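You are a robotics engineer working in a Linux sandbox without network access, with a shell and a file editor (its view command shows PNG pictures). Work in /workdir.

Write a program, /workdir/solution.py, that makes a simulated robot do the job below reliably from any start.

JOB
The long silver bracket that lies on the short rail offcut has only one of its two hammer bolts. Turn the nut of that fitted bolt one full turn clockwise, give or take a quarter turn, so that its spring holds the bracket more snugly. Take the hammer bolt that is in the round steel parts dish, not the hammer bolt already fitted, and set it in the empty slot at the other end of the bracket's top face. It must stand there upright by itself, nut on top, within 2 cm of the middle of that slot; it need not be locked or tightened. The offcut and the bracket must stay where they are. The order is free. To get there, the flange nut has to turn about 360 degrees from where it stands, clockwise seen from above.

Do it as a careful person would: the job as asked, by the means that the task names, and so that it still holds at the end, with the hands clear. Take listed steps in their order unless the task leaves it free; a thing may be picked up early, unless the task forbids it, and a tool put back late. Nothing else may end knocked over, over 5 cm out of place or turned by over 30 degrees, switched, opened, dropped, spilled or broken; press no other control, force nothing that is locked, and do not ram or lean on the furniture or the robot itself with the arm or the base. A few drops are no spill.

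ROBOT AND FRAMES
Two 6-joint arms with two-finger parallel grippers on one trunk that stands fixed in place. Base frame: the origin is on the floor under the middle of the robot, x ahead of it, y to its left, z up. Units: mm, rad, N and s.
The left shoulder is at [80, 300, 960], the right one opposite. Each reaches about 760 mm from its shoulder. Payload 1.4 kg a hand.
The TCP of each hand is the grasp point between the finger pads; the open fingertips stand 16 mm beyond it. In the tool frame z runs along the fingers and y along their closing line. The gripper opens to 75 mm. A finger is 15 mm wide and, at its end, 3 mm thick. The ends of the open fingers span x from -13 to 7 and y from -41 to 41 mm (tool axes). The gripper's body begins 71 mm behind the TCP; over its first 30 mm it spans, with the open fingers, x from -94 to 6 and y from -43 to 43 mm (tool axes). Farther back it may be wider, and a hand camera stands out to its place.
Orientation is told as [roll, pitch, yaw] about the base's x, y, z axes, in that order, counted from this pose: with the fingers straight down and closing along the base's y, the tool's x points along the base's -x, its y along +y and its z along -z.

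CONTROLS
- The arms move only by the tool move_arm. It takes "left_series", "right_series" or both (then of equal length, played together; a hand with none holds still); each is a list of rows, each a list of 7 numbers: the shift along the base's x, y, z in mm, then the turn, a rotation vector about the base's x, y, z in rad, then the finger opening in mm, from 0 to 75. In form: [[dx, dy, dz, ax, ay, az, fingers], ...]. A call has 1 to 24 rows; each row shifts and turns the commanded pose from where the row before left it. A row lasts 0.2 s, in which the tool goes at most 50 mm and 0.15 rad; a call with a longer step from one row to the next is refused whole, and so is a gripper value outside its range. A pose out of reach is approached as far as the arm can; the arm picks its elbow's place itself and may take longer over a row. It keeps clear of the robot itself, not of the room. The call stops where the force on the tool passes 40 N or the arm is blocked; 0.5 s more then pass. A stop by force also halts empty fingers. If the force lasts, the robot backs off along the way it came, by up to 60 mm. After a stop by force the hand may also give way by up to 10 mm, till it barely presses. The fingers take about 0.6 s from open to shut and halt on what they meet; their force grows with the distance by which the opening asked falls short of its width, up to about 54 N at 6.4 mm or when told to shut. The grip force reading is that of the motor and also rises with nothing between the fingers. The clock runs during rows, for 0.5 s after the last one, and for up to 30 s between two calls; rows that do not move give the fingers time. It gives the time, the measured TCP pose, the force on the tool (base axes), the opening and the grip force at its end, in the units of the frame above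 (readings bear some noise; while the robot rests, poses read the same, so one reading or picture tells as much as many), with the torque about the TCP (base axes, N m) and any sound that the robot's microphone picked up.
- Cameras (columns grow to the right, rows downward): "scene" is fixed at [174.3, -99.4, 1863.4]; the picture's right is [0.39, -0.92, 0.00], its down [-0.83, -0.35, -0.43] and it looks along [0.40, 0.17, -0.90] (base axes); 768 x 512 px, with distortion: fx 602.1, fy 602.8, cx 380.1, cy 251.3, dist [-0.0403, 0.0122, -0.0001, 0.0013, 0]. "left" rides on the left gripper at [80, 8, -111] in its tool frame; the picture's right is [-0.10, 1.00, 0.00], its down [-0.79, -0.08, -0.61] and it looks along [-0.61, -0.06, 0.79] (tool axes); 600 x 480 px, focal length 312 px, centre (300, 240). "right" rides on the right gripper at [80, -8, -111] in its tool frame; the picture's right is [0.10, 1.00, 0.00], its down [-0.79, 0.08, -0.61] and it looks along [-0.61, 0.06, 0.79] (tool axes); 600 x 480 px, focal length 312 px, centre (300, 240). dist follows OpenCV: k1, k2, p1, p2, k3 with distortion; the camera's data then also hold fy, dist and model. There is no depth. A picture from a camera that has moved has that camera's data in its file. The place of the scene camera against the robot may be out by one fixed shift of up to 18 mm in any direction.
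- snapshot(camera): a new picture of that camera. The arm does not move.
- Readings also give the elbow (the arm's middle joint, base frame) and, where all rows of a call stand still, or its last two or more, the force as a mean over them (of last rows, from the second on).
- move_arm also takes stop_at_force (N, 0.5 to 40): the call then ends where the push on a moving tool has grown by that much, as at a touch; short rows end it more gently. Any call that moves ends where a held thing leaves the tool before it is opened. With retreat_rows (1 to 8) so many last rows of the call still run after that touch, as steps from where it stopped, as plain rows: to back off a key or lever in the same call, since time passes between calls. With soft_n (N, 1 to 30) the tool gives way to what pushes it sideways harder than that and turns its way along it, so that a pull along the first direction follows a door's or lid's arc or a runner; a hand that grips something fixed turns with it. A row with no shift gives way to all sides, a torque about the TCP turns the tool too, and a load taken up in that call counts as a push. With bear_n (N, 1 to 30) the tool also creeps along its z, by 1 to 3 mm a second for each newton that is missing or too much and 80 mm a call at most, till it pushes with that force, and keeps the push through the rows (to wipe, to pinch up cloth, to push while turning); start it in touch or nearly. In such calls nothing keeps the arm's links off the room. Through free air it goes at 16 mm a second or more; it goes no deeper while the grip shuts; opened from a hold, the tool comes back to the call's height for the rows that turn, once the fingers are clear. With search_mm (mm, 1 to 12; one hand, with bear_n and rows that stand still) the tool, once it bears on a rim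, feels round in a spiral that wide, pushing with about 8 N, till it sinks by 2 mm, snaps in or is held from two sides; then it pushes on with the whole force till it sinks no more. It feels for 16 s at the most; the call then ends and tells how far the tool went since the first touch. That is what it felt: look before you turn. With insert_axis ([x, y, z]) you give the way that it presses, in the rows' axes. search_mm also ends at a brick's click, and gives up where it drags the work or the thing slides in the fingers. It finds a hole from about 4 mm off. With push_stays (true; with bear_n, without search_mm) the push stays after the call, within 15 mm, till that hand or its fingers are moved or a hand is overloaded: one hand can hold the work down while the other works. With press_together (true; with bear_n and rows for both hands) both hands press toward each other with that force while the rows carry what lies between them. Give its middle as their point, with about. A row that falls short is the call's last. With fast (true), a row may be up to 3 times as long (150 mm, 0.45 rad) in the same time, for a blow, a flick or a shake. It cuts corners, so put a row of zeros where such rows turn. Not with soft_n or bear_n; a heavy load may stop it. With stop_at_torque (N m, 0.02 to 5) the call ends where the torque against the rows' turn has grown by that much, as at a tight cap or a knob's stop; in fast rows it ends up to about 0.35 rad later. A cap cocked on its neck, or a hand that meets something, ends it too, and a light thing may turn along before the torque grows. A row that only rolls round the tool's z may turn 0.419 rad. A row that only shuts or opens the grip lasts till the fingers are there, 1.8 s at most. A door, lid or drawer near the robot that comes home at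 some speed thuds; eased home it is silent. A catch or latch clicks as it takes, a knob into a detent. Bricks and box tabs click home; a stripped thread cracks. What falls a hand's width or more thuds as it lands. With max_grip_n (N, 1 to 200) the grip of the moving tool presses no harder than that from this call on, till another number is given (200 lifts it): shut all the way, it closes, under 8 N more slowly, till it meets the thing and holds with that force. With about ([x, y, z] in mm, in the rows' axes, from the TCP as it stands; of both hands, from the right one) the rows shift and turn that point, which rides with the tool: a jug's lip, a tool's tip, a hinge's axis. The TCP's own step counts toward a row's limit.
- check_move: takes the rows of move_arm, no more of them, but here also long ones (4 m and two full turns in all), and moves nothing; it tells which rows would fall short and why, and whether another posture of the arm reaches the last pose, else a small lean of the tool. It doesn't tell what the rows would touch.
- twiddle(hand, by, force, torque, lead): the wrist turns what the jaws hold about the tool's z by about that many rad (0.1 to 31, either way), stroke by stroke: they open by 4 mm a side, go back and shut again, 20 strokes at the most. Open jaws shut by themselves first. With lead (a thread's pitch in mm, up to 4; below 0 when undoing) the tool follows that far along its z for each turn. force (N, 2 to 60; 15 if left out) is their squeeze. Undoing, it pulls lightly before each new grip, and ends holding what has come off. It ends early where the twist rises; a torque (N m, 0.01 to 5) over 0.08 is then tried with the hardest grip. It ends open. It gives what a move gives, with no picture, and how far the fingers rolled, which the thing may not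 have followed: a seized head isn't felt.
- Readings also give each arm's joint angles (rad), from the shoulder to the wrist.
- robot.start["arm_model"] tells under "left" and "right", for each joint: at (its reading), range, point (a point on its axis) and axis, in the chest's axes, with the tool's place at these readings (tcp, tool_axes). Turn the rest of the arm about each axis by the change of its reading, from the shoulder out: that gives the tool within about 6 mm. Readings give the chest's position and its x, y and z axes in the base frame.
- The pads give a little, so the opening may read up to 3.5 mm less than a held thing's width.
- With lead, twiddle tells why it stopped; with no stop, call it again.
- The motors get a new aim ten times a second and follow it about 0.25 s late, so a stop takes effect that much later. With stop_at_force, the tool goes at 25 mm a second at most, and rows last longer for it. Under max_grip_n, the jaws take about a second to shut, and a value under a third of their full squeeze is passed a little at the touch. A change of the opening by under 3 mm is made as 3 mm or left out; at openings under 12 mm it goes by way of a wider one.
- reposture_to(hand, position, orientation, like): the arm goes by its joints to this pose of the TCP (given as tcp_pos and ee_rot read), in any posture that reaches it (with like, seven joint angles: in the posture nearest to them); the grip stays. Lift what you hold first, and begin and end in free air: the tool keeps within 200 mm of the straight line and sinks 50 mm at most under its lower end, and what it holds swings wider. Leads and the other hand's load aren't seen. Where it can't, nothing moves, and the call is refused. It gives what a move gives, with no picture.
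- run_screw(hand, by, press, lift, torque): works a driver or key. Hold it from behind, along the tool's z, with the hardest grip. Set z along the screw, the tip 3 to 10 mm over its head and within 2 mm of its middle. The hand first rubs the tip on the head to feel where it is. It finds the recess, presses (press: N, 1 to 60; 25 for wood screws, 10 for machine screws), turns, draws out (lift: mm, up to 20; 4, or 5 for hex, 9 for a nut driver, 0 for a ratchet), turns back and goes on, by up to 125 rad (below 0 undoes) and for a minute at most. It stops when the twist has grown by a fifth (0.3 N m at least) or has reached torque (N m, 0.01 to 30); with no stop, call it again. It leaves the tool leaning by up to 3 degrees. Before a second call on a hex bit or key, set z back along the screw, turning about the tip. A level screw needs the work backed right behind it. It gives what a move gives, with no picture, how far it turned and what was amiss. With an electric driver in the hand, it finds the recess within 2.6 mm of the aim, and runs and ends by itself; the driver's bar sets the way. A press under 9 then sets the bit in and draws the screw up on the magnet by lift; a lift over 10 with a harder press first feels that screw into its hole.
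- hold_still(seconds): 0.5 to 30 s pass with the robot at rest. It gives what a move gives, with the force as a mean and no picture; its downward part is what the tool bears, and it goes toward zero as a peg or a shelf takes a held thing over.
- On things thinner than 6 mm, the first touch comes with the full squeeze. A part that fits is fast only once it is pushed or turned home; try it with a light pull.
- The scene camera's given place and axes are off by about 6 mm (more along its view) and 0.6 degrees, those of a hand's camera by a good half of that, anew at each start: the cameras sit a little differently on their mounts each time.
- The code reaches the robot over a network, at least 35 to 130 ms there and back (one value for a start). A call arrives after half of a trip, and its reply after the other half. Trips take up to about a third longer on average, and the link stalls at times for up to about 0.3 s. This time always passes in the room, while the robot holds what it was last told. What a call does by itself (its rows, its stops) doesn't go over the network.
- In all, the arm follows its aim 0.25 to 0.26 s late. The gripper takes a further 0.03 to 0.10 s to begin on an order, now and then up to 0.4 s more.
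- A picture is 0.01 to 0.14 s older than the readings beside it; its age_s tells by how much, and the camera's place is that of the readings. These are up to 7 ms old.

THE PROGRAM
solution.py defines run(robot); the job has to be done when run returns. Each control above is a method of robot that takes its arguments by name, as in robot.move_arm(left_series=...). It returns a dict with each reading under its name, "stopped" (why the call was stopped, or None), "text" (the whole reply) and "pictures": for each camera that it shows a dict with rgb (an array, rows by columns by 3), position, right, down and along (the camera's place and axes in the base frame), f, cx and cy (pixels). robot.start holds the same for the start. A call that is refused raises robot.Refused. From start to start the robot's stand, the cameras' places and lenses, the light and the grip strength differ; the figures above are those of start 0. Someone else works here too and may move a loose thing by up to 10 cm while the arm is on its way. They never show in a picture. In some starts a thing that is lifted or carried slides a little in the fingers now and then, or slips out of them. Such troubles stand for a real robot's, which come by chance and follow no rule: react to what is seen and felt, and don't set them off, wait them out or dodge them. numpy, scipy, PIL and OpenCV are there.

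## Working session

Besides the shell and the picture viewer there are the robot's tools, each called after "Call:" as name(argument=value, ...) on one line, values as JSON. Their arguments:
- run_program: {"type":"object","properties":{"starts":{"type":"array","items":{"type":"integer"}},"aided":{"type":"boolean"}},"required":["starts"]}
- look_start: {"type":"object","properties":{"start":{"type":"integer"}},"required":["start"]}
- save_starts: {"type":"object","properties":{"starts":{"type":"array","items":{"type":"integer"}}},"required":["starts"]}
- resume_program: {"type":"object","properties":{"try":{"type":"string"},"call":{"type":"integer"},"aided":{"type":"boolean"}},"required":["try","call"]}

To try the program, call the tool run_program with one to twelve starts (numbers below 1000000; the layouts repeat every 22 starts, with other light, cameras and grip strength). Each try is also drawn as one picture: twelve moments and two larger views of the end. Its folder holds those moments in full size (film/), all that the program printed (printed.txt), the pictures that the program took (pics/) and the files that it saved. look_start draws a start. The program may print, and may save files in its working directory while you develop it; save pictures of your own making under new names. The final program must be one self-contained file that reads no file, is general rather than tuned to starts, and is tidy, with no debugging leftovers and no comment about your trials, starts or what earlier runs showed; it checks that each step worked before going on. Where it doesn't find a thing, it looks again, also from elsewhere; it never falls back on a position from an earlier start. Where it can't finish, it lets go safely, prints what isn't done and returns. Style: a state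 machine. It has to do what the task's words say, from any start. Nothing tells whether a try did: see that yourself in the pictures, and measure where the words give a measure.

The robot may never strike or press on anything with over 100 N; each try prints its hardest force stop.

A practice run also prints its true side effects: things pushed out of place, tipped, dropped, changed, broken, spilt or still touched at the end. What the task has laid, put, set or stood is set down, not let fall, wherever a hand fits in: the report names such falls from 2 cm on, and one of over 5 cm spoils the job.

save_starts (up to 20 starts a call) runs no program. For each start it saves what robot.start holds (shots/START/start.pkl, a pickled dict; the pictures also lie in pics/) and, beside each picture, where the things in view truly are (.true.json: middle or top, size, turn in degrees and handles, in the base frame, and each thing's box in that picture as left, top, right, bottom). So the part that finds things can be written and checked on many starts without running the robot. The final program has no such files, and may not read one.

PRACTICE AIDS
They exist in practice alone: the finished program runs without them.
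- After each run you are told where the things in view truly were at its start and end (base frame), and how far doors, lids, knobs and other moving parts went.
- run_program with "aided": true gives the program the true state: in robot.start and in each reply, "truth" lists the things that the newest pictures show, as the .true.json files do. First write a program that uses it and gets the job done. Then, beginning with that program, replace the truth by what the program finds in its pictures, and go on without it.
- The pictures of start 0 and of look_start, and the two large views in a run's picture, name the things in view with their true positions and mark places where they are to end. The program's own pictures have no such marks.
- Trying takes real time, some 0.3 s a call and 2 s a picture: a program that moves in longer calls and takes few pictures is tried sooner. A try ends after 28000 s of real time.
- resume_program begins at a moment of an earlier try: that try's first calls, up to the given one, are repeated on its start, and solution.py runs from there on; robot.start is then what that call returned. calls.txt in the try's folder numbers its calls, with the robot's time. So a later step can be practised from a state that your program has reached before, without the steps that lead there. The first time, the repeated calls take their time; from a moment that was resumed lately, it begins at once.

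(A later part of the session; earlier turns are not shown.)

```bash
cd /workdir; python3 -c "
import json,pickle
for s in range(40):
    t=json.load(open(f'shots/{s}/pics/000_scene.true.json'))['things']
    d=pickle.load(open(f'shots/{s}/start.pkl','rb'))
    g=lambda n:[(x['centre'],x.get('yaw')) for x in t if x['name']==n]
    print(s,'L',d['left_tcp_pos'][0],'R',d['right_tcp_pos'][0],'cam',d['pictures']['scene']['position'],d['pictures']['scene']['f'],g('rail offcut'),g('long bracket'),g('steel parts dish'))
"; python3 -c "
from PIL import Image
import json
W=Image.new('RGB',(1600,1000))
for i,s in enumerate([1,3,5,6]):
    t=json.load(open(f'shots/{s}/pics/000_scene.true.json'))['things']
    im=Image.open(f'shots/{s}/pics/000_scene.png')
    b=[x['box'] for x in t if x['name']=='long bracket'][0]
    c=((b[0]+b[2])//2,(b[1]+b[3])//2)
    W.paste(im.crop((c[0]-70,c[1]-70,c[0]+70,c[1]+70)).resize((400,400),Image.LANCZOS),(i*400,0))
    b=[x['box'] for x in t if x['name']=='steel parts dish'][0]
    c=((b[0]+b[2])//2,(b[1]+b[3])//2)
    W.paste(im.crop((c[0]-50,c[1]-50,c[0]+50,c[1]+50)).resize((400,400),Image.LANCZOS),(i*400,400))
W.crop((0,0,1600,800)).save('v/z.png')
"
```

```text
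0 L 396.1 R 395.9 cam [ 174.3  -99.4 1863.4] 602.1 [([585.0, 212.0, 900.0], 90.0)] [([569.0, 162.0, 916.0], 90.0)] [([610.0, -70.0, 871.0], 180.0)]
1 L 307.9 R 397.8 cam [ 186.6  104.  1897.3] 666.4 [([535.0, 112.0, 900.0], 90.0)] [([519.0, 62.0, 916.0], 90.0)] [([560.0, -170.0, 871.0], 180.0)]
2 L 305.8 R 397.3 cam [ 127.8  -48.4 1883.1] 666.4 [([535.0, 162.0, 900.0], 90.0)] [([519.0, 112.0, 916.0], 90.0)] [([560.0, -120.0, 871.0], 180.0)]
3 L 396.9 R 397.4 cam [ 259.9  216.3 1870.9] 666.4 [([585.0, 212.0, 900.0], 90.0)] [([569.0, 162.0, 916.0], 90.0)] [([610.0, -70.0, 871.0], 180.0)]
4 L 306.2 R 397.2 cam [ 160.   -70.  1891.9] 666.4 [([535.0, 112.0, 900.0], 90.0)] [([519.0, 62.0, 916.0], 90.0)] [([560.0, -170.0, 871.0], 180.0)]
5 L 306.9 R 398.7 cam [ 212.    79.1 1908.1] 666.4 [([535.0, 162.0, 900.0], 90.0)] [([519.0, 112.0, 916.0], 90.0)] [([560.0, -120.0, 871.0], 180.0)]
6 L 397.6 R 393.8 cam [ 384.9 -195.2 1902.2] 653.1 [([585.0, 212.0, 900.0], 90.0)] [([569.0, 162.0, 916.0], 90.0)] [([610.0, -70.0, 871.0], 180.0)]
7 L 306.1 R 397.1 cam [ 207.2 -184.4 1888.8] 666.4 [([535.0, 112.0, 900.0], 90.0)] [([519.0, 62.0, 916.0], 90.0)] [([560.0, -170.0, 871.0], 180.0)]
8 L 306.1 R 397.9 cam [ 309.7  120.1 1921.9] 666.4 [([535.0, 162.0, 900.0], 90.0)] [([519.0, 112.0, 916.0], 90.0)] [([560.0, -120.0, 871.0], 180.0)]
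9 L 307.0 R 393.7 cam [ 223.2 -174.7 1894.5] 628.3 [([535.0, 112.0, 900.0], 90.0)] [([519.0, 62.0, 916.0], 90.0)] [([560.0, -170.0, 871.0], 180.0)]
10 L 306.3 R 397.8 cam [ 273.  -160.2 1909.6] 579.4 [([535.0, 162.0, 900.0], 90.0)] [([519.0, 112.0, 916.0], 90.0)] [([560.0, -120.0, 871.0], 180.0)]
11 L 305.5 R 397.1 cam [ 269.1  -51.2 1924.6] 666.4 [([535.0, 112.0, 900.0], 90.0)] [([519.0, 62.0, 916.0], 90.0)] [([560.0, -170.0, 871.0], 180.0)]
12 L 305.9 R 396.6 cam [ 558.8 -228.3 1896.1] 666.4 [([535.0, 162.0, 900.0], 90.0)] [([519.0, 112.0, 916.0], 90.0)] [([560.0, -120.0, 871.0], 180.0)]
13 L 302.1 R 397.1 cam [ 355.3  -24.9 1935.7] 666.4 [([535.0, 162.0, 900.0], 90.0)] [([519.0, 112.0, 916.0], 90.0)] [([560.0, -120.0, 871.0], 180.0)]
14 L 305.8 R 398.3 cam [ 395.8 -110.3 1933.1] 666.4 [([535.0, 162.0, 900.0], 90.0)] [([519.0, 112.0, 916.0], 90.0)] [([560.0, -120.0, 871.0], 180.0)]
15 L 301.8 R 396.9 cam [ 350.3 -104.7 1927.2] 666.4 [([535.0, 162.0, 900.0], 90.0)] [([519.0, 112.0, 916.0], 90.0)] [([560.0, -120.0, 871.0], 180.0)]
16 L 306.7 R 397.7 cam [ 206.3  -79.  1903.7] 666.4 [([535.0, 162.0, 900.0], 90.0)] [([519.0, 112.0, 916.0], 90.0)] [([560.0, -120.0, 871.0], 180.0)]
17 L 307.0 R 396.0 cam [ 162.6 -122.2 1887.7] 648.7 [([535.0, 162.0, 900.0], 90.0)] [([519.0, 112.0, 916.0], 90.0)] [([560.0, -120.0, 871.0], 180.0)]
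18 L 306.7 R 398.3 cam [ 337.5   66.2 1933.6] 666.4 [([535.0, 162.0, 900.0], 90.0)] [([519.0, 112.0, 916.0], 90.0)] [([560.0, -120.0, 871.0], 180.0)]
19 L 308.3 R 397.9 cam [ 306.  -250.4 1890.7] 659.3 [([535.0, 162.0, 900.0], 90.0)] [([519.0, 112.0, 916.0], 90.0)] [([560.0, -120.0, 871.0], 180.0)]
20 L 307.2 R 398.0 cam [ 137.9 -122.4 1877.6] 658.9 [([535.0, 162.0, 900.0], 90.0)] [([519.0, 112.0, 916.0], 90.0)] [([560.0, -120.0, 871.0], 180.0)]
21 L 306.6 R 397.4 cam [ 268.5  257.7 1881.6] 666.4 [([535.0, 162.0, 900.0], 90.0)] [([519.0, 112.0, 916.0], 90.0)] [([560.0, -120.0, 871.0], 180.0)]
22 L 396.5 R 395.7 cam [ 212.  -139.5 1871.7] 535.3 [([585.0, 212.0, 900.0], 90.0)] [([569.0, 162.0, 916.0], 90.0)] [([610.0, -70.0, 871.0], 180.0)]
23 L 307.8 R 397.6 cam [ 464.6 -172.1 1919.9] 666.4 [([535.0, 112.0, 900.0], 90.0)] [([519.0, 62.0, 916.0], 90.0)] [([560.0, -170.0, 871.0], 180.0)]
24 L 306.0 R 397.4 cam [ 359.4  239.5 1902.5] 666.4 [([535.0, 162.0, 900.0], 90.0)] [([519.0, 112.0, 916.0], 90.0)] [([560.0, -120.0, 871.0], 180.0)]
25 L 396.7 R 397.5 cam [ 552.7   79.5 1922.1] 666.4 [([585.0, 212.0, 900.0], 90.0)] [([569.0, 162.0, 916.0], 90.0)] [([610.0, -70.0, 871.0], 180.0)]
26 L 305.7 R 397.0 cam [ 336.9  242.5 1899.3] 666.4 [([535.0, 112.0, 900.0], 90.0)] [([519.0, 62.0, 916.0], 90.0)] [([560.0, -170.0, 871.0], 180.0)]
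27 L 306.4 R 398.9 cam [ 185.5   65.2 1902.4] 666.4 [([535.0, 162.0, 900.0], 90.0)] [([519.0, 112.0, 916.0], 90.0)] [([560.0, -120.0, 871.0], 180.0)]
28 L 397.8 R 394.0 cam [ 409.2  -11.9 1928. ] 661.6 [([585.0, 212.0, 900.0], 90.0)] [([569.0, 162.0, 916.0], 90.0)] [([610.0, -70.0, 871.0], 180.0)]
29 L 305.9 R 396.8 cam [ 321.9   55.5 1933.9] 666.4 [([535.0, 112.0, 900.0], 90.0)] [([519.0, 62.0, 916.0], 90.0)] [([560.0, -170.0, 871.0], 180.0)]
30 L 306.2 R 397.7 cam [ 303.1   89.8 1924.9] 666.4 [([535.0, 162.0, 900.0], 90.0)] [([519.0, 112.0, 916.0], 90.0)] [([560.0, -120.0, 871.0], 180.0)]
31 L 306.4 R 393.3 cam [ 160.3 -104.4 1888.2] 666.4 [([535.0, 112.0, 900.0], 90.0)] [([519.0, 62.0, 916.0], 90.0)] [([560.0, -170.0, 871.0], 180.0)]
32 L 306.3 R 397.6 cam [ 300.2  -70.3 1929.8] 655.3 [([535.0, 162.0, 900.0], 90.0)] [([519.0, 112.0, 916.0], 90.0)] [([560.0, -120.0, 871.0], 180.0)]
33 L 305.6 R 397.2 cam [ 284.9   29.4 1927.1] 666.4 [([535.0, 112.0, 900.0], 90.0)] [([519.0, 62.0, 916.0], 90.0)] [([560.0, -170.0, 871.0], 180.0)]
34 L 306.0 R 396.6 cam [ 163.6  -30.6 1894.5] 666.4 [([535.0, 162.0, 900.0], 90.0)] [([519.0, 112.0, 916.0], 90.0)] [([560.0, -120.0, 871.0], 180.0)]
35 L 302.0 R 396.8 cam [ 369.4  134.5 1926.8] 666.4 [([535.0, 162.0, 900.0], 90.0)] [([519.0, 112.0, 916.0], 90.0)] [([560.0, -120.0, 871.0], 180.0)]
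36 L 305.2 R 398.2 cam [ 136.4  -98.5 1880.2] 666.4 [([535.0, 162.0, 900.0], 90.0)] [([519.0, 112.0, 916.0], 90.0)] [([560.0, -120.0, 871.0], 180.0)]
37 L 302.2 R 396.9 cam [ 352.6  218.4 1904.1] 666.4 [([535.0, 162.0, 900.0], 90.0)] [([519.0, 112.0, 916.0], 90.0)] [([560.0, -120.0, 871.0], 180.0)]
38 L 306.8 R 397.6 cam [ 362.2  304.3 1878.5] 666.4 [([535.0, 162.0, 900.0], 90.0)] [([519.0, 112.0, 916.0], 90.0)] [([560.0, -120.0, 871.0], 180.0)]
39 L 307.1 R 396.4 cam [ 116.6  -34.7 1878. ] 666.4 [([535.0, 162.0, 900.0], 90.0)] [([519.0, 112.0, 916.0], 90.0)] [([560.0, -120.0, 871.0], 180.0)]
```

View /workdir/v/z.png

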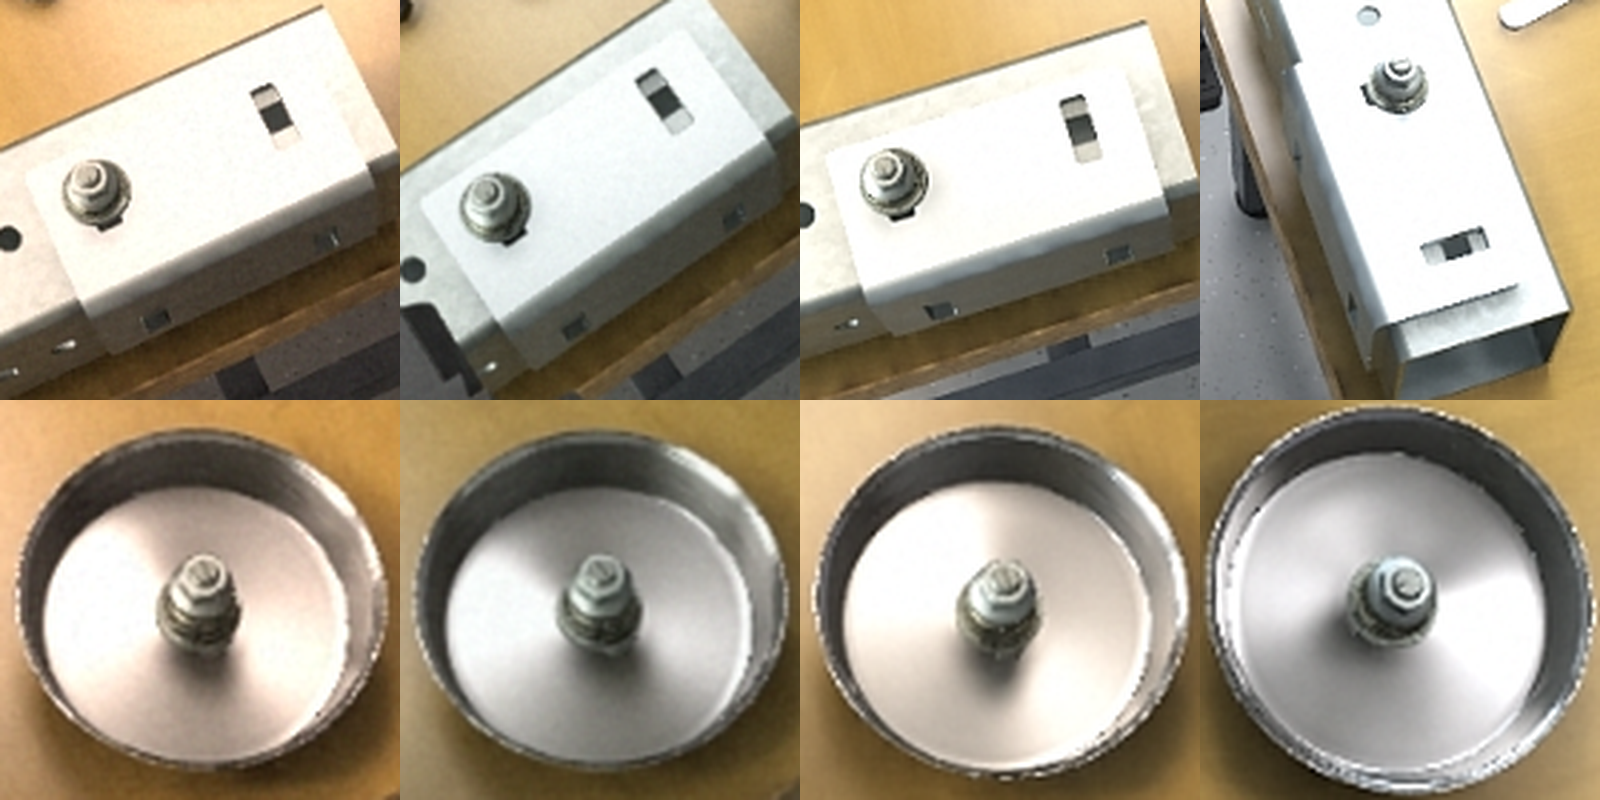

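```bash
cd /workdir; mkdir -p dev; cat > dev/kin.py <<'E'
import numpy as np, pickle
from scipy.spatial.transform import Rotation as Rot
from scipy.optimize import least_squares
R0=np.diag([-1.,1,-1])
def rot(v): return Rot.from_rotvec(v).as_matrix()
def ori(tilt,az): return rot([0,0,np.radians(az)])@rot([0,-np.radians(tilt),0])@R0
class Arm:
    def __init__(s,m,chest=(0,0,960)):
        s.at=np.array(m['at']);s.rng=np.array(m['range']);s.pt=np.array(m['point'])+chest;s.ax=np.array(m['axis'])
        s.tcp=np.array(m['tcp'])+chest;s.R=np.array(m['tool_axes']).T
        s.idx=[0,1,3,4,5,6]
    def fk(s,q):
        p=s.tcp.copy();R=s.R.copy()
        for i in s.idx[::-1]:
            M=rot(s.ax[i]*(q[i]-s.at[i]));p=s.pt[i]+M@(p-s.pt[i]);R=M@R
        return p,R
    def ik(s,p,R,q0=None):
        q=(s.at if q0 is None else q0).copy()
        def f(x):
            q[s.idx]=x;P,Q=s.fk(q)
            return np.r_[P-p,200*Rot.from_matrix(Q@R.T).as_rotvec()]
        r=least_squares(f,q[s.idx],bounds=(s.rng[s.idx,0],s.rng[s.idx,1]))
        q[s.idx]=r.x
        return q,np.linalg.norm(r.fun)
if __name__=='__main__':
    d=pickle.load(open('shots/0/start.pkl','rb'))
    A={h:Arm(d['arm_model'][h]) for h in('left','right')}
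    def mint(h,p,az):
        for t in range(0,91,5):
            q,e=A[h].ik(np.array(p,float),ori(t,az))
            if e<.5 and q[3]>0.5: return t
        return -1
    for name,(x,y) in dict(A=(585,212),B=(535,112),C=(535,162)).items():
        print(name)
        azs=[-75,-60,-45,-30,-15,0,15,30,45,60,75];print('az',azs)
        for h in A:
            for n,p in (('nut',(x,y,985)),('slot',(x,y-100,1005)),('dish',(x+25,y-282,904))):
                print('  ',h,n,[mint(h,p,a) for a in azs])
E
python3 dev/kin.py; python3 -c "
from PIL import Image
Image.open('start0/pics/000_scene.png').crop((330,215,600,255)).resize((1350,200),Image.LANCZOS).save('v/z.png')"
```

```text
A
az [-75, -60, -45, -30, -15, 0, 15, 30, 45, 60, 75]
   left nut [55, 40, 35, 30, 30, 30, 30, 35, 40, 65, -1]
   left slot [55, 45, 40, 40, 35, 40, 40, 50, 70, -1, -1]
   left dish [65, 55, 50, 50, 55, 60, 70, -1, -1, -1, -1]
   right nut [-1, -1, -1, -1, -1, -1, 90, 80, 75, 80, 90]
   right slot [-1, -1, -1, -1, 85, 70, 65, 60, 60, 65, 70]
   right dish [-1, -1, 80, 50, 40, 35, 35, 35, 35, 40, 50]
B
az [-75, -60, -45, -30, -15, 0, 15, 30, 45, 60, 75]
   left nut [35, 30, 25, 25, 25, 25, 30, 35, 45, -1, -1]
   left slot [45, 40, 40, 35, 40, 40, 45, 60, -1, -1, -1]
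   left dish [65, 60, 55, 60, 65, 75, -1, -1, -1, -1, -1]
   right nut [-1, -1, -1, 90, 75, 60, 55, 50, 50, 50, 55]
   right slot [-1, -1, -1, 70, 50, 45, 40, 40, 40, 45, 50]
   right dish [-1, 35, 25, 20, 20, 20, 20, 20, 20, 20, 25]
C
az [-75, -60, -45, -30, -15, 0, 15, 30, 45, 60, 75]
   left nut [30, 25, 25, 20, 20, 20, 25, 25, 30, -1, -1]
   left slot [40, 35, 35, 30, 30, 35, 40, 50, 80, -1, -1]
   left dish [55, 50, 50, 50, 50, 60, 75, -1, -1, -1, -1]
   right nut [-1, -1, -1, -1, 90, 75, 65, 60, 55, 60, 65]
   right slot [-1, -1, -1, 85, 65, 55, 50, 45, 45, 50, 55]
   right dish [-1, -1, 35, 25, 25, 20, 20, 20, 20, 25, 25]
```

View /workdir/v/z.png

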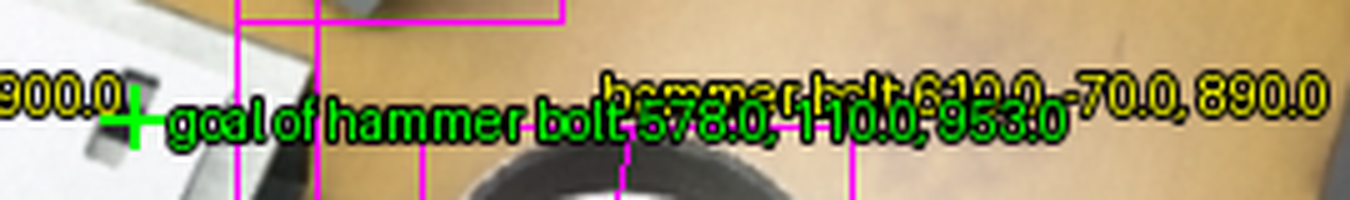

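```bash
cd /workdir; cat > dev/lib0.py <<'E'
import numpy as np, pickle
from scipy.spatial.transform import Rotation as Rot
R0=np.diag([-1.,1,-1])
def rot(v): return Rot.from_rotvec(v).as_matrix()
def ori(tilt,az): return rot([0,0,np.radians(az)])@rot([0,-np.radians(tilt),0])@R0
def meas(r,h): return np.array(r[h+'_tcp_pos'],float),Rot.from_euler('xyz',r[h+'_ee_rot']).as_matrix()@R0
class H:
    def __init__(s,robot,h):
        s.r=robot;s.h=h;s.p,s.R=meas(robot.start,h);s.g=robot.start[h+'_opening'];s.g=min(s.g,75);s.last=robot.start
    def go(s,p=None,R=None,g=None,step=40,astep=.12,rest=0,**kw):
        p=s.p if p is None else np.array(p,float);R=s.R if R is None else R;g=s.g if g is None else g
        d=p-s.p;w=Rot.from_matrix(R@s.R.T).as_rotvec()
        n=max(1,int(np.ceil(max(np.linalg.norm(d)/step,np.linalg.norm(w)/astep))))
        rows=[[*(d/n),*(w/n),g]]*n+[[0,0,0,0,0,0,g]]*rest
        rows=[[float(x) for x in r] for r in rows]
        for i in range(0,len(rows),24):
            r=s.r.move_arm(**{s.h+'_series':rows[i:i+24]},**kw)
            if r['stopped']: break
        s.p,s.R,s.g=p,R,g;s.last=r
        P,Q=meas(r,s.h)
        print(s.h,'t',r['clock'],'cmd',p.round(1),'err',(P-p).round(1),np.degrees(Rot.from_matrix(Q@R.T).as_rotvec()).round(1),'F',r[s.h+'_ft_force'],'M',r[s.h+'_moment'],'open',r[s.h+'_opening'],r[s.h+'_gripper_force'],'stop',r['stopped'],list(r.get('pictures',{})))
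        if r['stopped']: s.p,s.R=P,Q
        return r
def truth(r,name):
    return [t for t in r['truth'] if t['name']==name]
E
cat > dev/e1.py <<'E'
def run(robot):
    print(type(robot.start['truth']), str(robot.start['truth'])[:300])
    L=H(robot,'left');R=H(robot,'right')
    nut=np.array([535,162,976.]);slot=np.array([535,62,958.]);dish=np.array([560,-120,904.])
    r=L.go(L.p+[0,0,150]);print(r['text'])
    L.go([430,200,1060],ori(10,-15))
    r=robot.snapshot(camera='left');print(r['text'])
    L.go([480,120,1060],ori(20,-15))
    L.go([500,62,1040],ori(30,0))
    L.go([515,62,1010],ori(35,0))
    L.go([500,162,1040],ori(30,0))
    L.go(nut+[-30,0,25],ori(35,0))
    L.go(nut+[-30,0,25],ori(35,0),g=30)
    L.go(nut+[-30,0,25],ori(35,0),g=0,rest=3)
    L.go([400,280,1060],ori(20,0),g=75)
    R.go(R.p+[-30,0,120])
    R.go([480,-160,1000],ori(15,20))
    R.go([520,-140,960],ori(30,30))
    R.go([520,-140,930],ori(50,30))
    R.go([470,-100,1050],ori(40,30))
    R.go([480,30,1040],ori(50,30))
    robot.snapshot(camera='scene')
E
cat dev/lib0.py dev/e1.py > solution.py
```

```text
(no output)
```

Call:
run_program(starts=[2], aided=true)

```text
start 2: the program ran to its end; ended at 21 s after 18 calls; force stops 0; side effects: none; picture: runs/004_start2/film.png
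truly, at the start (base frame, mm): flange nut middle [535.0, 162.0, 976.0], turned to 0.0 degrees (shut 0.0, open 1438.0); hammer bolt middle [560.0, -120.0, 890.0], turned 180.0 degrees; long bracket middle [519.0, 112.0, 916.0], turned 90.0 degrees; sprung washer middle [560.0, -120.0, 878.0], slid to -0.0 (shut 0.0, open 18.0); flange nut middle [560.0, -120.0, 904.0], turned to 0.0 degrees (shut 0.0, open 1438.0); steel parts dish middle [560.0, -120.0, 871.0], turned 180.0 degrees; rail offcut middle [535.0, 162.0, 900.0], turned 90.0 degrees; hammer bolt middle [535.0, 162.0, 962.0], turned -180.0 degrees; sprung washer middle [535.0, 162.0, 961.0], slid to 11.0 (shut 0.0, open 18.0); ring spanner middle [747.0, 254.0, 854.0], turned -168.0 degrees
truly, at the end (base frame, mm): flange nut middle [535.0, 162.0, 976.0], turned to 0.0 degrees (shut 0.0, open 1438.0); hammer bolt middle [560.0, -120.0, 890.0], turned 180.0 degrees; long bracket middle [519.0, 112.0, 916.0], turned 90.0 degrees; sprung washer middle [535.0, 162.0, 961.0], slid to 11.0 (shut 0.0, open 18.0); hammer bolt middle [535.0, 162.0, 962.0], turned -180.0 degrees; rail offcut middle [535.0, 162.0, 900.0], turned 90.0 degrees; flange nut middle [560.0, -120.0, 904.0], turned to 0.0 degrees (shut 0.0, open 1438.0); sprung washer middle [560.0, -120.0, 878.0], slid to -0.0 (shut 0.0, open 18.0); steel parts dish middle [560.0, -120.0, 871.0], turned 180.0 degrees; short bracket middle [720.0, 30.0, 856.0], turned -110.0 degrees; marker pen middle [760.0, 170.0, 859.0], turned -155.0 degrees; ring spanner middle [747.0, 254.0, 854.0], turned -168.0 degrees
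truly, parts that move: flange nut turns from 0 (shut) to 1438 (open) degrees: 0 at the start, 0 to 0 on the way, 0 at the end; sprung washer slides from 0 (shut) to 18 (open) mm: -0 at the start, -0 to 11 on the way, -0 at the end; flange nut turns from 0 (shut) to 1438 (open) degrees: 0 at the start, 0 to 0 on the way, 0 at the end
0.0, 0.0, 0.03]
right_opening: 75.1
right_gripper_force: 0.2
right_joint angles: [-0.007, 0.468, 0.0, 1.628, 1.044, 1.562, -0.005]
right_elbow: [199.2, -301.1, 1196.1]
left joints allow a turn about the tool's z of: [1.92, -1.92]
chest position: [-0.1, -0.1, 959.9]
chest axes: [[1.0, 0.0, 0.0], [0.0, 1.0, 0.0], [0.0, 0.0, 1.0]]
left t 2.6 cmd [ 430.  200. 1060.] err [-68.9  53.1 -15. ] [0.4 4.6 7.7] F [-3.7, 1.2, -3.3] M [0.0, -0.03, -0.04] open 75.1 0.0 stop None []
taken
left t 3.9 cmd [ 480.  120. 1060.] err [-68.9  53.7 -17.4] [-0.8  5.5  7.2] F [-4.8, 3.4, -4.7] M [-0.04, 0.06, -0.11] open 75.1 0.1 stop None []
left t 5.1 cmd [ 500.   62. 1040.] err [-67.6  54.5 -20. ] [-3.2  5.5  6.9] F [0.9, 0.3, 0.7] M [0.01, 0.11, -0.11] open 75.1 0.1 stop None []
left t 5.9 cmd [ 515.   62. 1010.] err [-64.7  53.5 -18.7] [-3.9  5.5  7.1] F [7.9, -4.3, 2.9] M [0.0, 0.15, -0.05] open 75.1 0.0 stop None []
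left t 7.1 cmd [ 500.  162. 1040.] err [-65.5  54.9 -22.6] [-3.   5.7  7.2] F [-1.7, -0.1, -4.4] M [-0.02, -0.03, 0.04] open 75.1 0.2 stop None []
left t 7.9 cmd [ 505.  162. 1001.] err [-62.9  54.3 -16.5] [-4.2  5.3  6.9] F [5.1, -0.3, 2.5] M [-0.01, 0.12, -0.07] open 75.1 0.0 stop None []
left t 9.1 cmd [ 505.  162. 1001.] err [-63.   54.3 -16.5] [-4.2  5.3  6.9] F [2.7, 0.3, 1.0] M [-0.05, 0.0, -0.03] open 29.6 0.2 stop None []
left t 10.7 cmd [ 505.  162. 1001.] err [-63.   54.3 -16.5] [-4.2  5.3  6.9] F [2.3, 0.9, 0.9] M [-0.01, 0.01, -0.02] open 0.0 38.8 stop None []
left t 12.3 cmd [ 400.  280. 1060.] err [-63.7  53.9 -18.1] [-1.8  5.3  8. ] F [0.1, -1.0, -2.8] M [0.05, -0.03, 0.08] open 74.8 0.0 stop None []
right t 13.7 cmd [ 367.3 -300.7 1004. ] err [-1.9 -0.4 -7.8] [ 0.   0.8 -0.1] F [-1.8, 0.1, -3.0] M [-0.01, -0.01, -0.02] open 75.1 0.1 stop None []
right t 15.3 cmd [ 480. -160. 1000.] err [-2. -1.  2.] [ 0.4 -0.3 -0.2] F [-9.0, -3.4, -3.9] M [0.0, -0.02, -0.01] open 75.1 0.1 stop None []
right t 16.5 cmd [ 520. -140.  960.] err [ 0.  -1.1 -0.7] [-0.2  0.3 -0.5] F [9.3, 4.0, 2.0] M [-0.06, 0.03, -0.12] open 75.1 0.0 stop None []
right t 17.7 cmd [ 520. -140.  930.] err [ 0.3  0.1 -2.2] [-0.7  0.4  0.1] F [6.3, 1.1, 0.2] M [-0.06, 0.01, 0.01] open 75.1 0.0 stop None []
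right t 19.1 cmd [ 470. -100. 1050.] err [ 0.4 -4.5  0. ] [ 0.3 -0.5  0.1] F [-1.1, -1.3, -1.5] M [0.04, -0.08, 0.09] open 75.1 0.1 stop None []
right t 20.5 cmd [ 480.   30. 1040.] err [-3.4 -3.5  0.5] [-0.4  0.5  0.4] F [-6.9, -5.8, -5.0] M [0.0, 0.01, 0.04] open 75.1 0.0 stop None []
```

```bash
cd /workdir; head -c 2500 runs/004_start2/printed.txt; ls runs/004_start2 runs/004_start2/*; cat runs/004_start2/calls.txt | head -5 | cut -c1-400
```

```text
<class 'list'> [{'name': 'flange nut', 'centre': [535.0, 162.0, 976.0], 'handles': [[535.0, 162.0, 978.0]], 'moves': 'turns', 'axis': [0.0, 0.0, -1.0], 'pivot': [535.0, 162.0, 970.0], 'now': 0.0, 'shut_open': [0.0, 1438.0]}, {'name': 'hammer bolt', 'centre': [560.0, -120.0, 890.0], 'size': [34.0, 12.0, 52.0], 'yaw
left t 1.4 cmd [ 305.8  299.2 1034.9] err [-2.6 -0.3 -2.6] [0.  0.1 0. ] F [-3.8, 0.1, -4.1] M [0.03, -0.07, 0.02] open 75.1 0.0 stop None []
clock: 1.4
left_tcp_pos: [303.2, 298.9, 1032.3]
left_ee_rot: [-0.006, -0.002, -0.005]
left_ft_force: [-3.8, 0.1, -4.1]
left_moment: [0.03, -0.07, 0.02]
left_opening: 75.1
left_gripper_force: 0.0
left_joint angles: [0.002, 0.073, 0.0, 1.541, 1.525, 1.566, -0.003]
left_elbow: [99.0, 299.7, 1223.1]
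right_tcp_pos: [397.3, -300.9, 884.0]
right_ee_rot: [0.009, -0.002, -0.002]
right_ft_force: [0.2, -0.4, 1.1]
right_moment: [0.0, 0.0, 0.03]
right_opening: 75.1
right_gripper_force: 0.2
right_joint angles: [-0.007, 0.468, 0.0, 1.628, 1.044, 1.562, -0.005]
right_elbow: [199.2, -301.1, 1196.1]
left joints allow a turn about the tool's z of: [1.92, -1.92]
chest position: [-0.1, -0.1, 959.9]
chest axes: [[1.0, 0.0, 0.0], [0.0, 1.0, 0.0], [0.0, 0.0, 1.0]]
left t 2.6 cmd [ 430.  200. 1060.] err [-68.9  53.1 -15. ] [0.4 4.6 7.7] F [-3.7, 1.2, -3.3] M [0.0, -0.03, -0.04] open 75.1 0.0 stop None []
taken
left t 3.9 cmd [ 480.  120. 1060.] err [-68.9  53.7 -17.4] [-0.8  5.5  7.2] F [-4.8, 3.4, -4.7] M [-0.04, 0.06, -0.11] open 75.1 0.1 stop None []
left t 5.1 cmd [ 500.   62. 1040.] err [-67.6  54.5 -20. ] [-3.2  5.5  6.9] F [0.9, 0.3, 0.7] M [0.01, 0.11, -0.11] open 75.1 0.1 stop None []
left t 5.9 cmd [ 515.   62. 1010.] err [-64.7  53.5 -18.7] [-3.9  5.5  7.1] F [7.9, -4.3, 2.9] M [0.0, 0.15, -0.05] open 75.1 0.0 stop None []
left t 7.1 cmd [ 500.  162. 1040.] err [-65.5  54.9 -22.6] [-3.   5.7  7.2] F [-1.7, -0.1, -4.4] M [-0.02, -0.03, 0.04] open 75.1 0.2 stop None []
left t 7.9 cmd [ 505.  162. 1001.] err [-62.9  54.3 -16.5] [-4.2  5.3  6.9] F [5.1, -0.3, 2.5] M [-0.01, 0.12, -0.07] open 75.1 0.0 stop None []
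left t 9.1 cmd [ 505.  162. 1001.] err [-63.   54.3 -16.5] [-4.2  5.3  6.9] F [2.7, 0.3, 1.0] M [-0.05, 0.0, -0.03] open 29.6 0.2 stop None []
left t 10.7 cmd [ 505.  162. 1001.] err [-63.   54.3 -16.5] [-4.2  5.3  6.9] F [2.3, 0.9, 0.9] M [-0.01, 0.01, -0.02] open 0.0 38.8 stop None []
left t 12.3 cmd [ 400.  280. 1060.] err [-63.7  53.9 -18.1] [-1.8  5.3  8. ] F [0.1, -1.0, -2.8] M [0.05, -0.03, 0.08] open 74.8 0.runs/004_start2/calls.txt
runs/004_start2/film.png
runs/004_start2/printed.txt
runs/004_start2/solution.py

runs/004_start2:
calls.txt
film
film.png
pics
printed.txt
solution.py

runs/004_start2/film:
00_0s.png
01_0s.png
02_5s.png
03_5s.png
04_11s.png
05_11s.png
06_16s.png
07_16s.png
08_21s.png
09_21s.png
10_21s.png
11_21s.png

runs/004_start2/pics:
000_left.json
000_left.png
000_right.json
000_right.png
000_scene.json
000_scene.png
003_left.json
003_left.png
021_scene.json
021_scene.png
1 1.4 s move_arm
2 2.6 s move_arm
3 2.7 s snapshot
4 3.9 s move_arm
5 5.1 s move_arm
```

View /workdir/runs/004_start2/film.png

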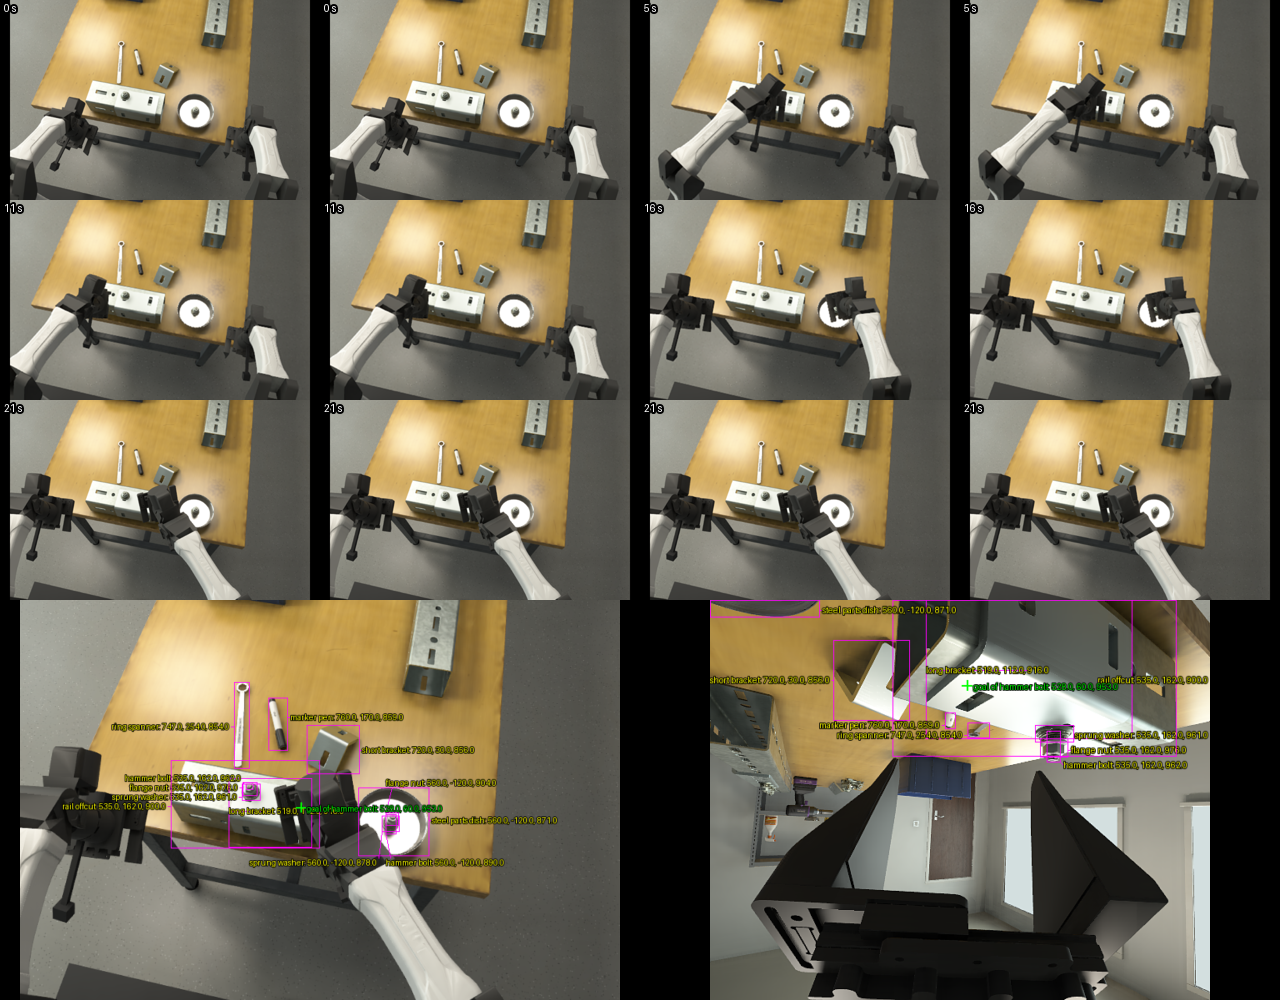

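```bash
cd /workdir; cat >> dev/lib0.py <<'E'
LOG=[]
def snap(robot,hand,cam=None,tag=''):
    cam=cam or hand.h
    r=robot.snapshot(camera=cam)
    LOG.append(dict(tag=tag,cam=cam,pic=r['pictures'][cam],read={k:v for k,v in hand.last.items() if k not in('pictures',)},keys=list(r)))
    pickle.dump(LOG,open('log.pkl','wb'))
    return r
E
cat > dev/e1.py <<'E'
def run(robot):
    L=H(robot,'left');R=H(robot,'right')
    nut=np.array([535,162,976.]);slot=np.array([535,62,958.]);dish=np.array([560,-120,904.])
    L.go(L.p+[20,0,150],ori(25,0))
    for p,o in (([430,200,1100],(25,-15)),([480,120,1080],(30,-15)),([520,62,1050],(40,0)),([530,62,1010],(40,0)),([510,162,1040],(30,0)),(nut+[-10,0,30],(30,0)),(nut+[-10,0,30],(35,-30))):
        L.go(p,ori(*o));r=snap(robot,L)
    print(r.keys())
    L.go(g=30);snap(robot,L)
    L.go(g=18);snap(robot,L)
    L.go(g=0,rest=3);snap(robot,L)
    L.go([400,280,1060],ori(30,0),g=75)
    R.go(R.p+[-30,0,120],ori(15,0))
    for p,o in (([480,-160,1000],(20,20)),([540,-130,960],(25,30)),([545,-128,930],(25,0)),([545,-128,930],(50,30)),([470,-100,1050],(40,30)),([500,40,1060],(50,30)),([520,55,1010],(50,30))):
        R.go(p,ori(*o));snap(robot,R)
E
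cat dev/lib0.py dev/e1.py > solution.py
```

```text
(no output)
```

Call:
run_program(starts=[2], aided=true)

```text
start 2: the program ran to its end; ended at 28 s after 37 calls; force stops 0; side effects: none; picture: runs/005_start2/film.png
truly, at the start (base frame, mm): flange nut middle [535.0, 162.0, 976.0], turned to 0.0 degrees (shut 0.0, open 1438.0); hammer bolt middle [560.0, -120.0, 890.0], turned 180.0 degrees; long bracket middle [519.0, 112.0, 916.0], turned 90.0 degrees; sprung washer middle [560.0, -120.0, 878.0], slid to -0.0 (shut 0.0, open 18.0); flange nut middle [560.0, -120.0, 904.0], turned to 0.0 degrees (shut 0.0, open 1438.0); steel parts dish middle [560.0, -120.0, 871.0], turned 180.0 degrees; rail offcut middle [535.0, 162.0, 900.0], turned 90.0 degrees; hammer bolt middle [535.0, 162.0, 962.0], turned -180.0 degrees; sprung washer middle [535.0, 162.0, 961.0], slid to 11.0 (shut 0.0, open 18.0); ring spanner middle [747.0, 254.0, 854.0], turned -168.0 degrees
truly, at the end (base frame, mm): flange nut middle [535.0, 162.0, 976.0], turned to 0.0 degrees (shut 0.0, open 1438.0); hammer bolt middle [560.0, -120.0, 890.0], turned 180.0 degrees; long bracket middle [519.0, 112.0, 916.0], turned 90.0 degrees; sprung washer middle [535.0, 162.0, 961.0], slid to 11.0 (shut 0.0, open 18.0); hammer bolt middle [535.0, 162.0, 962.0], turned -180.0 degrees; rail offcut middle [535.0, 162.0, 900.0], turned 90.0 degrees; flange nut middle [560.0, -120.0, 904.0], turned to 0.0 degrees (shut 0.0, open 1438.0); sprung washer middle [560.0, -120.0, 878.0], slid to -0.0 (shut 0.0, open 18.0); steel parts dish middle [560.0, -120.0, 871.0], turned 180.0 degrees; short bracket middle [720.0, 30.0, 856.0], turned -110.0 degrees; marker pen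 middle [760.0, 170.0, 859.0], turned -155.0 degrees; ring spanner middle [747.0, 254.0, 854.0], turned -168.0 degrees
truly, parts that move: flange nut turns from 0 (shut) to 1438 (open) degrees: 0 at the start, 0 to 0 on the way, 0 at the end; sprung washer slides from 0 (shut) to 18 (open) mm: -0 at the start, -0 to 11 on the way, -0 at the end; flange nut turns from 0 (shut) to 1438 (open) degrees: 0 at the start, 0 to 0 on the way, 0 at the end
75.1 0.1 stop None []
left t 5.5 cmd [ 520.   62. 1050.] err [-3.1  2.3  0.1] [ 0.2  0.4 -0.3] F [-4.6, 3.5, -2.0] M [0.01, 0.06, -0.05] open 75.1 0.0 stop None []
left t 6.6 cmd [ 530.   62. 1010.] err [-0.4 -1.9  2. ] [ 0.1  0.2 -0. ] F [5.7, -4.5, 3.4] M [0.03, 0.11, 0.02] open 75.1 0.1 stop None []
left t 7.9 cmd [ 510.  162. 1040.] err [ 2.6 -0.3 -6.7] [0.2 0.3 0.1] F [3.9, -1.7, 1.9] M [0.01, -0.03, 0.07] open 75.1 0.1 stop None []
left t 9.0 cmd [ 525.  162. 1006.] err [ 0.9 -1.1  8.4] [-0.2 -0.9  0.1] F [-6.9, 1.5, -2.4] M [-0.02, -0.03, -0.04] open 75.1 0.1 stop None []
left t 10.7 cmd [ 525.  162. 1006.] err [ 0.4 -1.1 -5.2] [0.3 0.9 0.1] F [1.1, -1.2, -0.9] M [-0.01, 0.02, 0.07] open 75.1 0.0 stop None []
dict_keys(['stopped', 'text', 'taken', 'truth', 'pictures'])
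left t 12.0 cmd [ 525.  162. 1006.] err [ 0.2 -1.2 -4.2] [0.2 0.6 0.1] F [1.5, -0.4, -0.2] M [0.01, -0.01, -0.02] open 29.6 0.0 stop None []
left t 13.1 cmd [ 525.  162. 1006.] err [ 1.7  1.1 -3. ] [0.5 0.1 0.4] F [0.6, -0.2, 0.3] M [0.04, 0.0, 0.05] open 17.4 0.1 stop None []
left t 14.8 cmd [ 525.  162. 1006.] err [ 1.1  2.2 -1.1] [0.5 0.  0.4] F [0.2, -0.3, 0.2] M [0.1, -0.04, -0.01] open 0.0 38.6 stop None []
left t 16.5 cmd [ 400.  280. 1060.] err [ 3.2 -1.8  0.2] [ 0.1 -0.3 -0.6] F [5.1, -0.3, 3.5] M [-0.03, 0.03, -0.1] open 74.5 0.1 stop None []
right t 17.9 cmd [ 367.3 -300.7 1004. ] err [-0.9  0.2 -2.5] [0.  0.7 0. ] F [0.3, -0.9, -2.0] M [0.03, -0.04, 0.03] open 75.1 0.0 stop None []
right t 19.5 cmd [ 480. -160. 1000.] err [-2.1 -0.7  5.4] [ 0.1 -0.4 -0.6] F [-9.5, -3.6, -5.3] M [0.02, -0.06, -0.06] open 75.1 0.1 stop None []
right t 20.6 cmd [ 540. -130.  960.] err [-3.6 -4.2  2.1] [-0.3  0.  -0.7] F [-9.1, -3.6, -3.8] M [0.0, 0.07, -0.03] open 75.1 0.0 stop None []
right t 22.3 cmd [ 545. -128.  930.] err [-0.3 -1.4  6.4] [ 0.3 -0.4  0. ] F [-1.4, -0.2, 0.3] M [0.02, 0.06, 0.07] open 75.1 0.1 stop None []
right t 24.2 cmd [ 545. -128.  930.] err [-0.6 -0.4 -4.2] [-0.3  0.5 -0.2] F [6.4, 2.4, 0.5] M [-0.06, 0.06, -0.09] open 75.1 0.1 stop None []
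right t 25.7 cmd [ 470. -100. 1050.] err [ 0.3 -3.1 -7.8] [-0.3  0.6  0.1] F [-0.4, -0.1, -2.8] M [0.03, -0.11, -0.06] open 75.1 0.1 stop None []
right t 27.2 cmd [ 500.   40. 1060.] err [-3.6 -3.9  1.6] [-0.   0.2  0.5] F [-9.3, -8.5, -6.7] M [0.04, -0.02, 0.08] open 75.1 0.1 stop None []
right t 28.3 cmd [ 520.   55. 1010.] err [-1.8 -2.2 10.5] [ 0.5 -0.5  0.3] F [-3.6, -3.5, 1.2] M [-0.09, 0.1, 0.02] open 75.1 0.1 stop None []
```

```bash
cd /workdir; ls runs/005_start2 runs/005_start2/pics | tr '\n' ' '; cat > dev/mont.py <<'E'
import sys,glob
from PIL import Image,ImageDraw
def mont(files,out,cols=3,scale=1.0,flip=True,crop=None):
    ims=[]
    for f in files:
        im=Image.open(f).convert('RGB') if isinstance(f,str) else Image.fromarray(f)
        if flip and im.size==(600,480): im=im.rotate(180)
        if crop: im=im.crop(crop)
        im=im.resize((int(im.width*scale),int(im.height*scale)),Image.LANCZOS)
        if isinstance(f,str): ImageDraw.Draw(im).text((3,3),f.split('/')[-1],fill=(255,0,255))
        ims.append(im)
    w=max(i.width for i in ims);h=max(i.height for i in ims)
    W=Image.new('RGB',(w*cols,h*((len(ims)+cols-1)//cols)))
    for k,i in enumerate(ims): W.paste(i,((k%cols)*w,(k//cols)*h))
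    W.save(out)
E
python3 -c "
import sys,glob;sys.path.insert(0,'dev')
from mont import *
f=sorted(glob.glob('runs/005_start2/pics/*_left.png'))[1:]
mont([f[i] for i in (0,1,3,4,5,8)],'v/a.png',3)
f=sorted(glob.glob('runs/005_start2/pics/*_right.png'))[1:]
mont([f[i] for i in (0,1,2,3,5,6)],'v/b.png',3)
"
```

```text
runs/005_start2: calls.txt film film.png log.pkl pics printed.txt solution.py  runs/005_start2/pics: 000_left.json 000_left.png 000_right.json 000_right.png 000_scene.json 000_scene.png 003_left.json 003_left.png 005_left.json 005_left.png 008_left.json 008_left.png 010_left.json 010_left.png 012_left.json 012_left.png 014_left.json 014_left.png 017_left.json 017_left.png 019_left.json 019_left.png 021_left.json 021_left.png 023_left.json 023_left.png 028_right.json 028_right.png 030_right.json 030_right.png 033_right.json 033_right.png 035_right.json 035_right.png 037_right.json 037_right.png 039_right.json 039_right.png 042_right.json 042_right.png 
```

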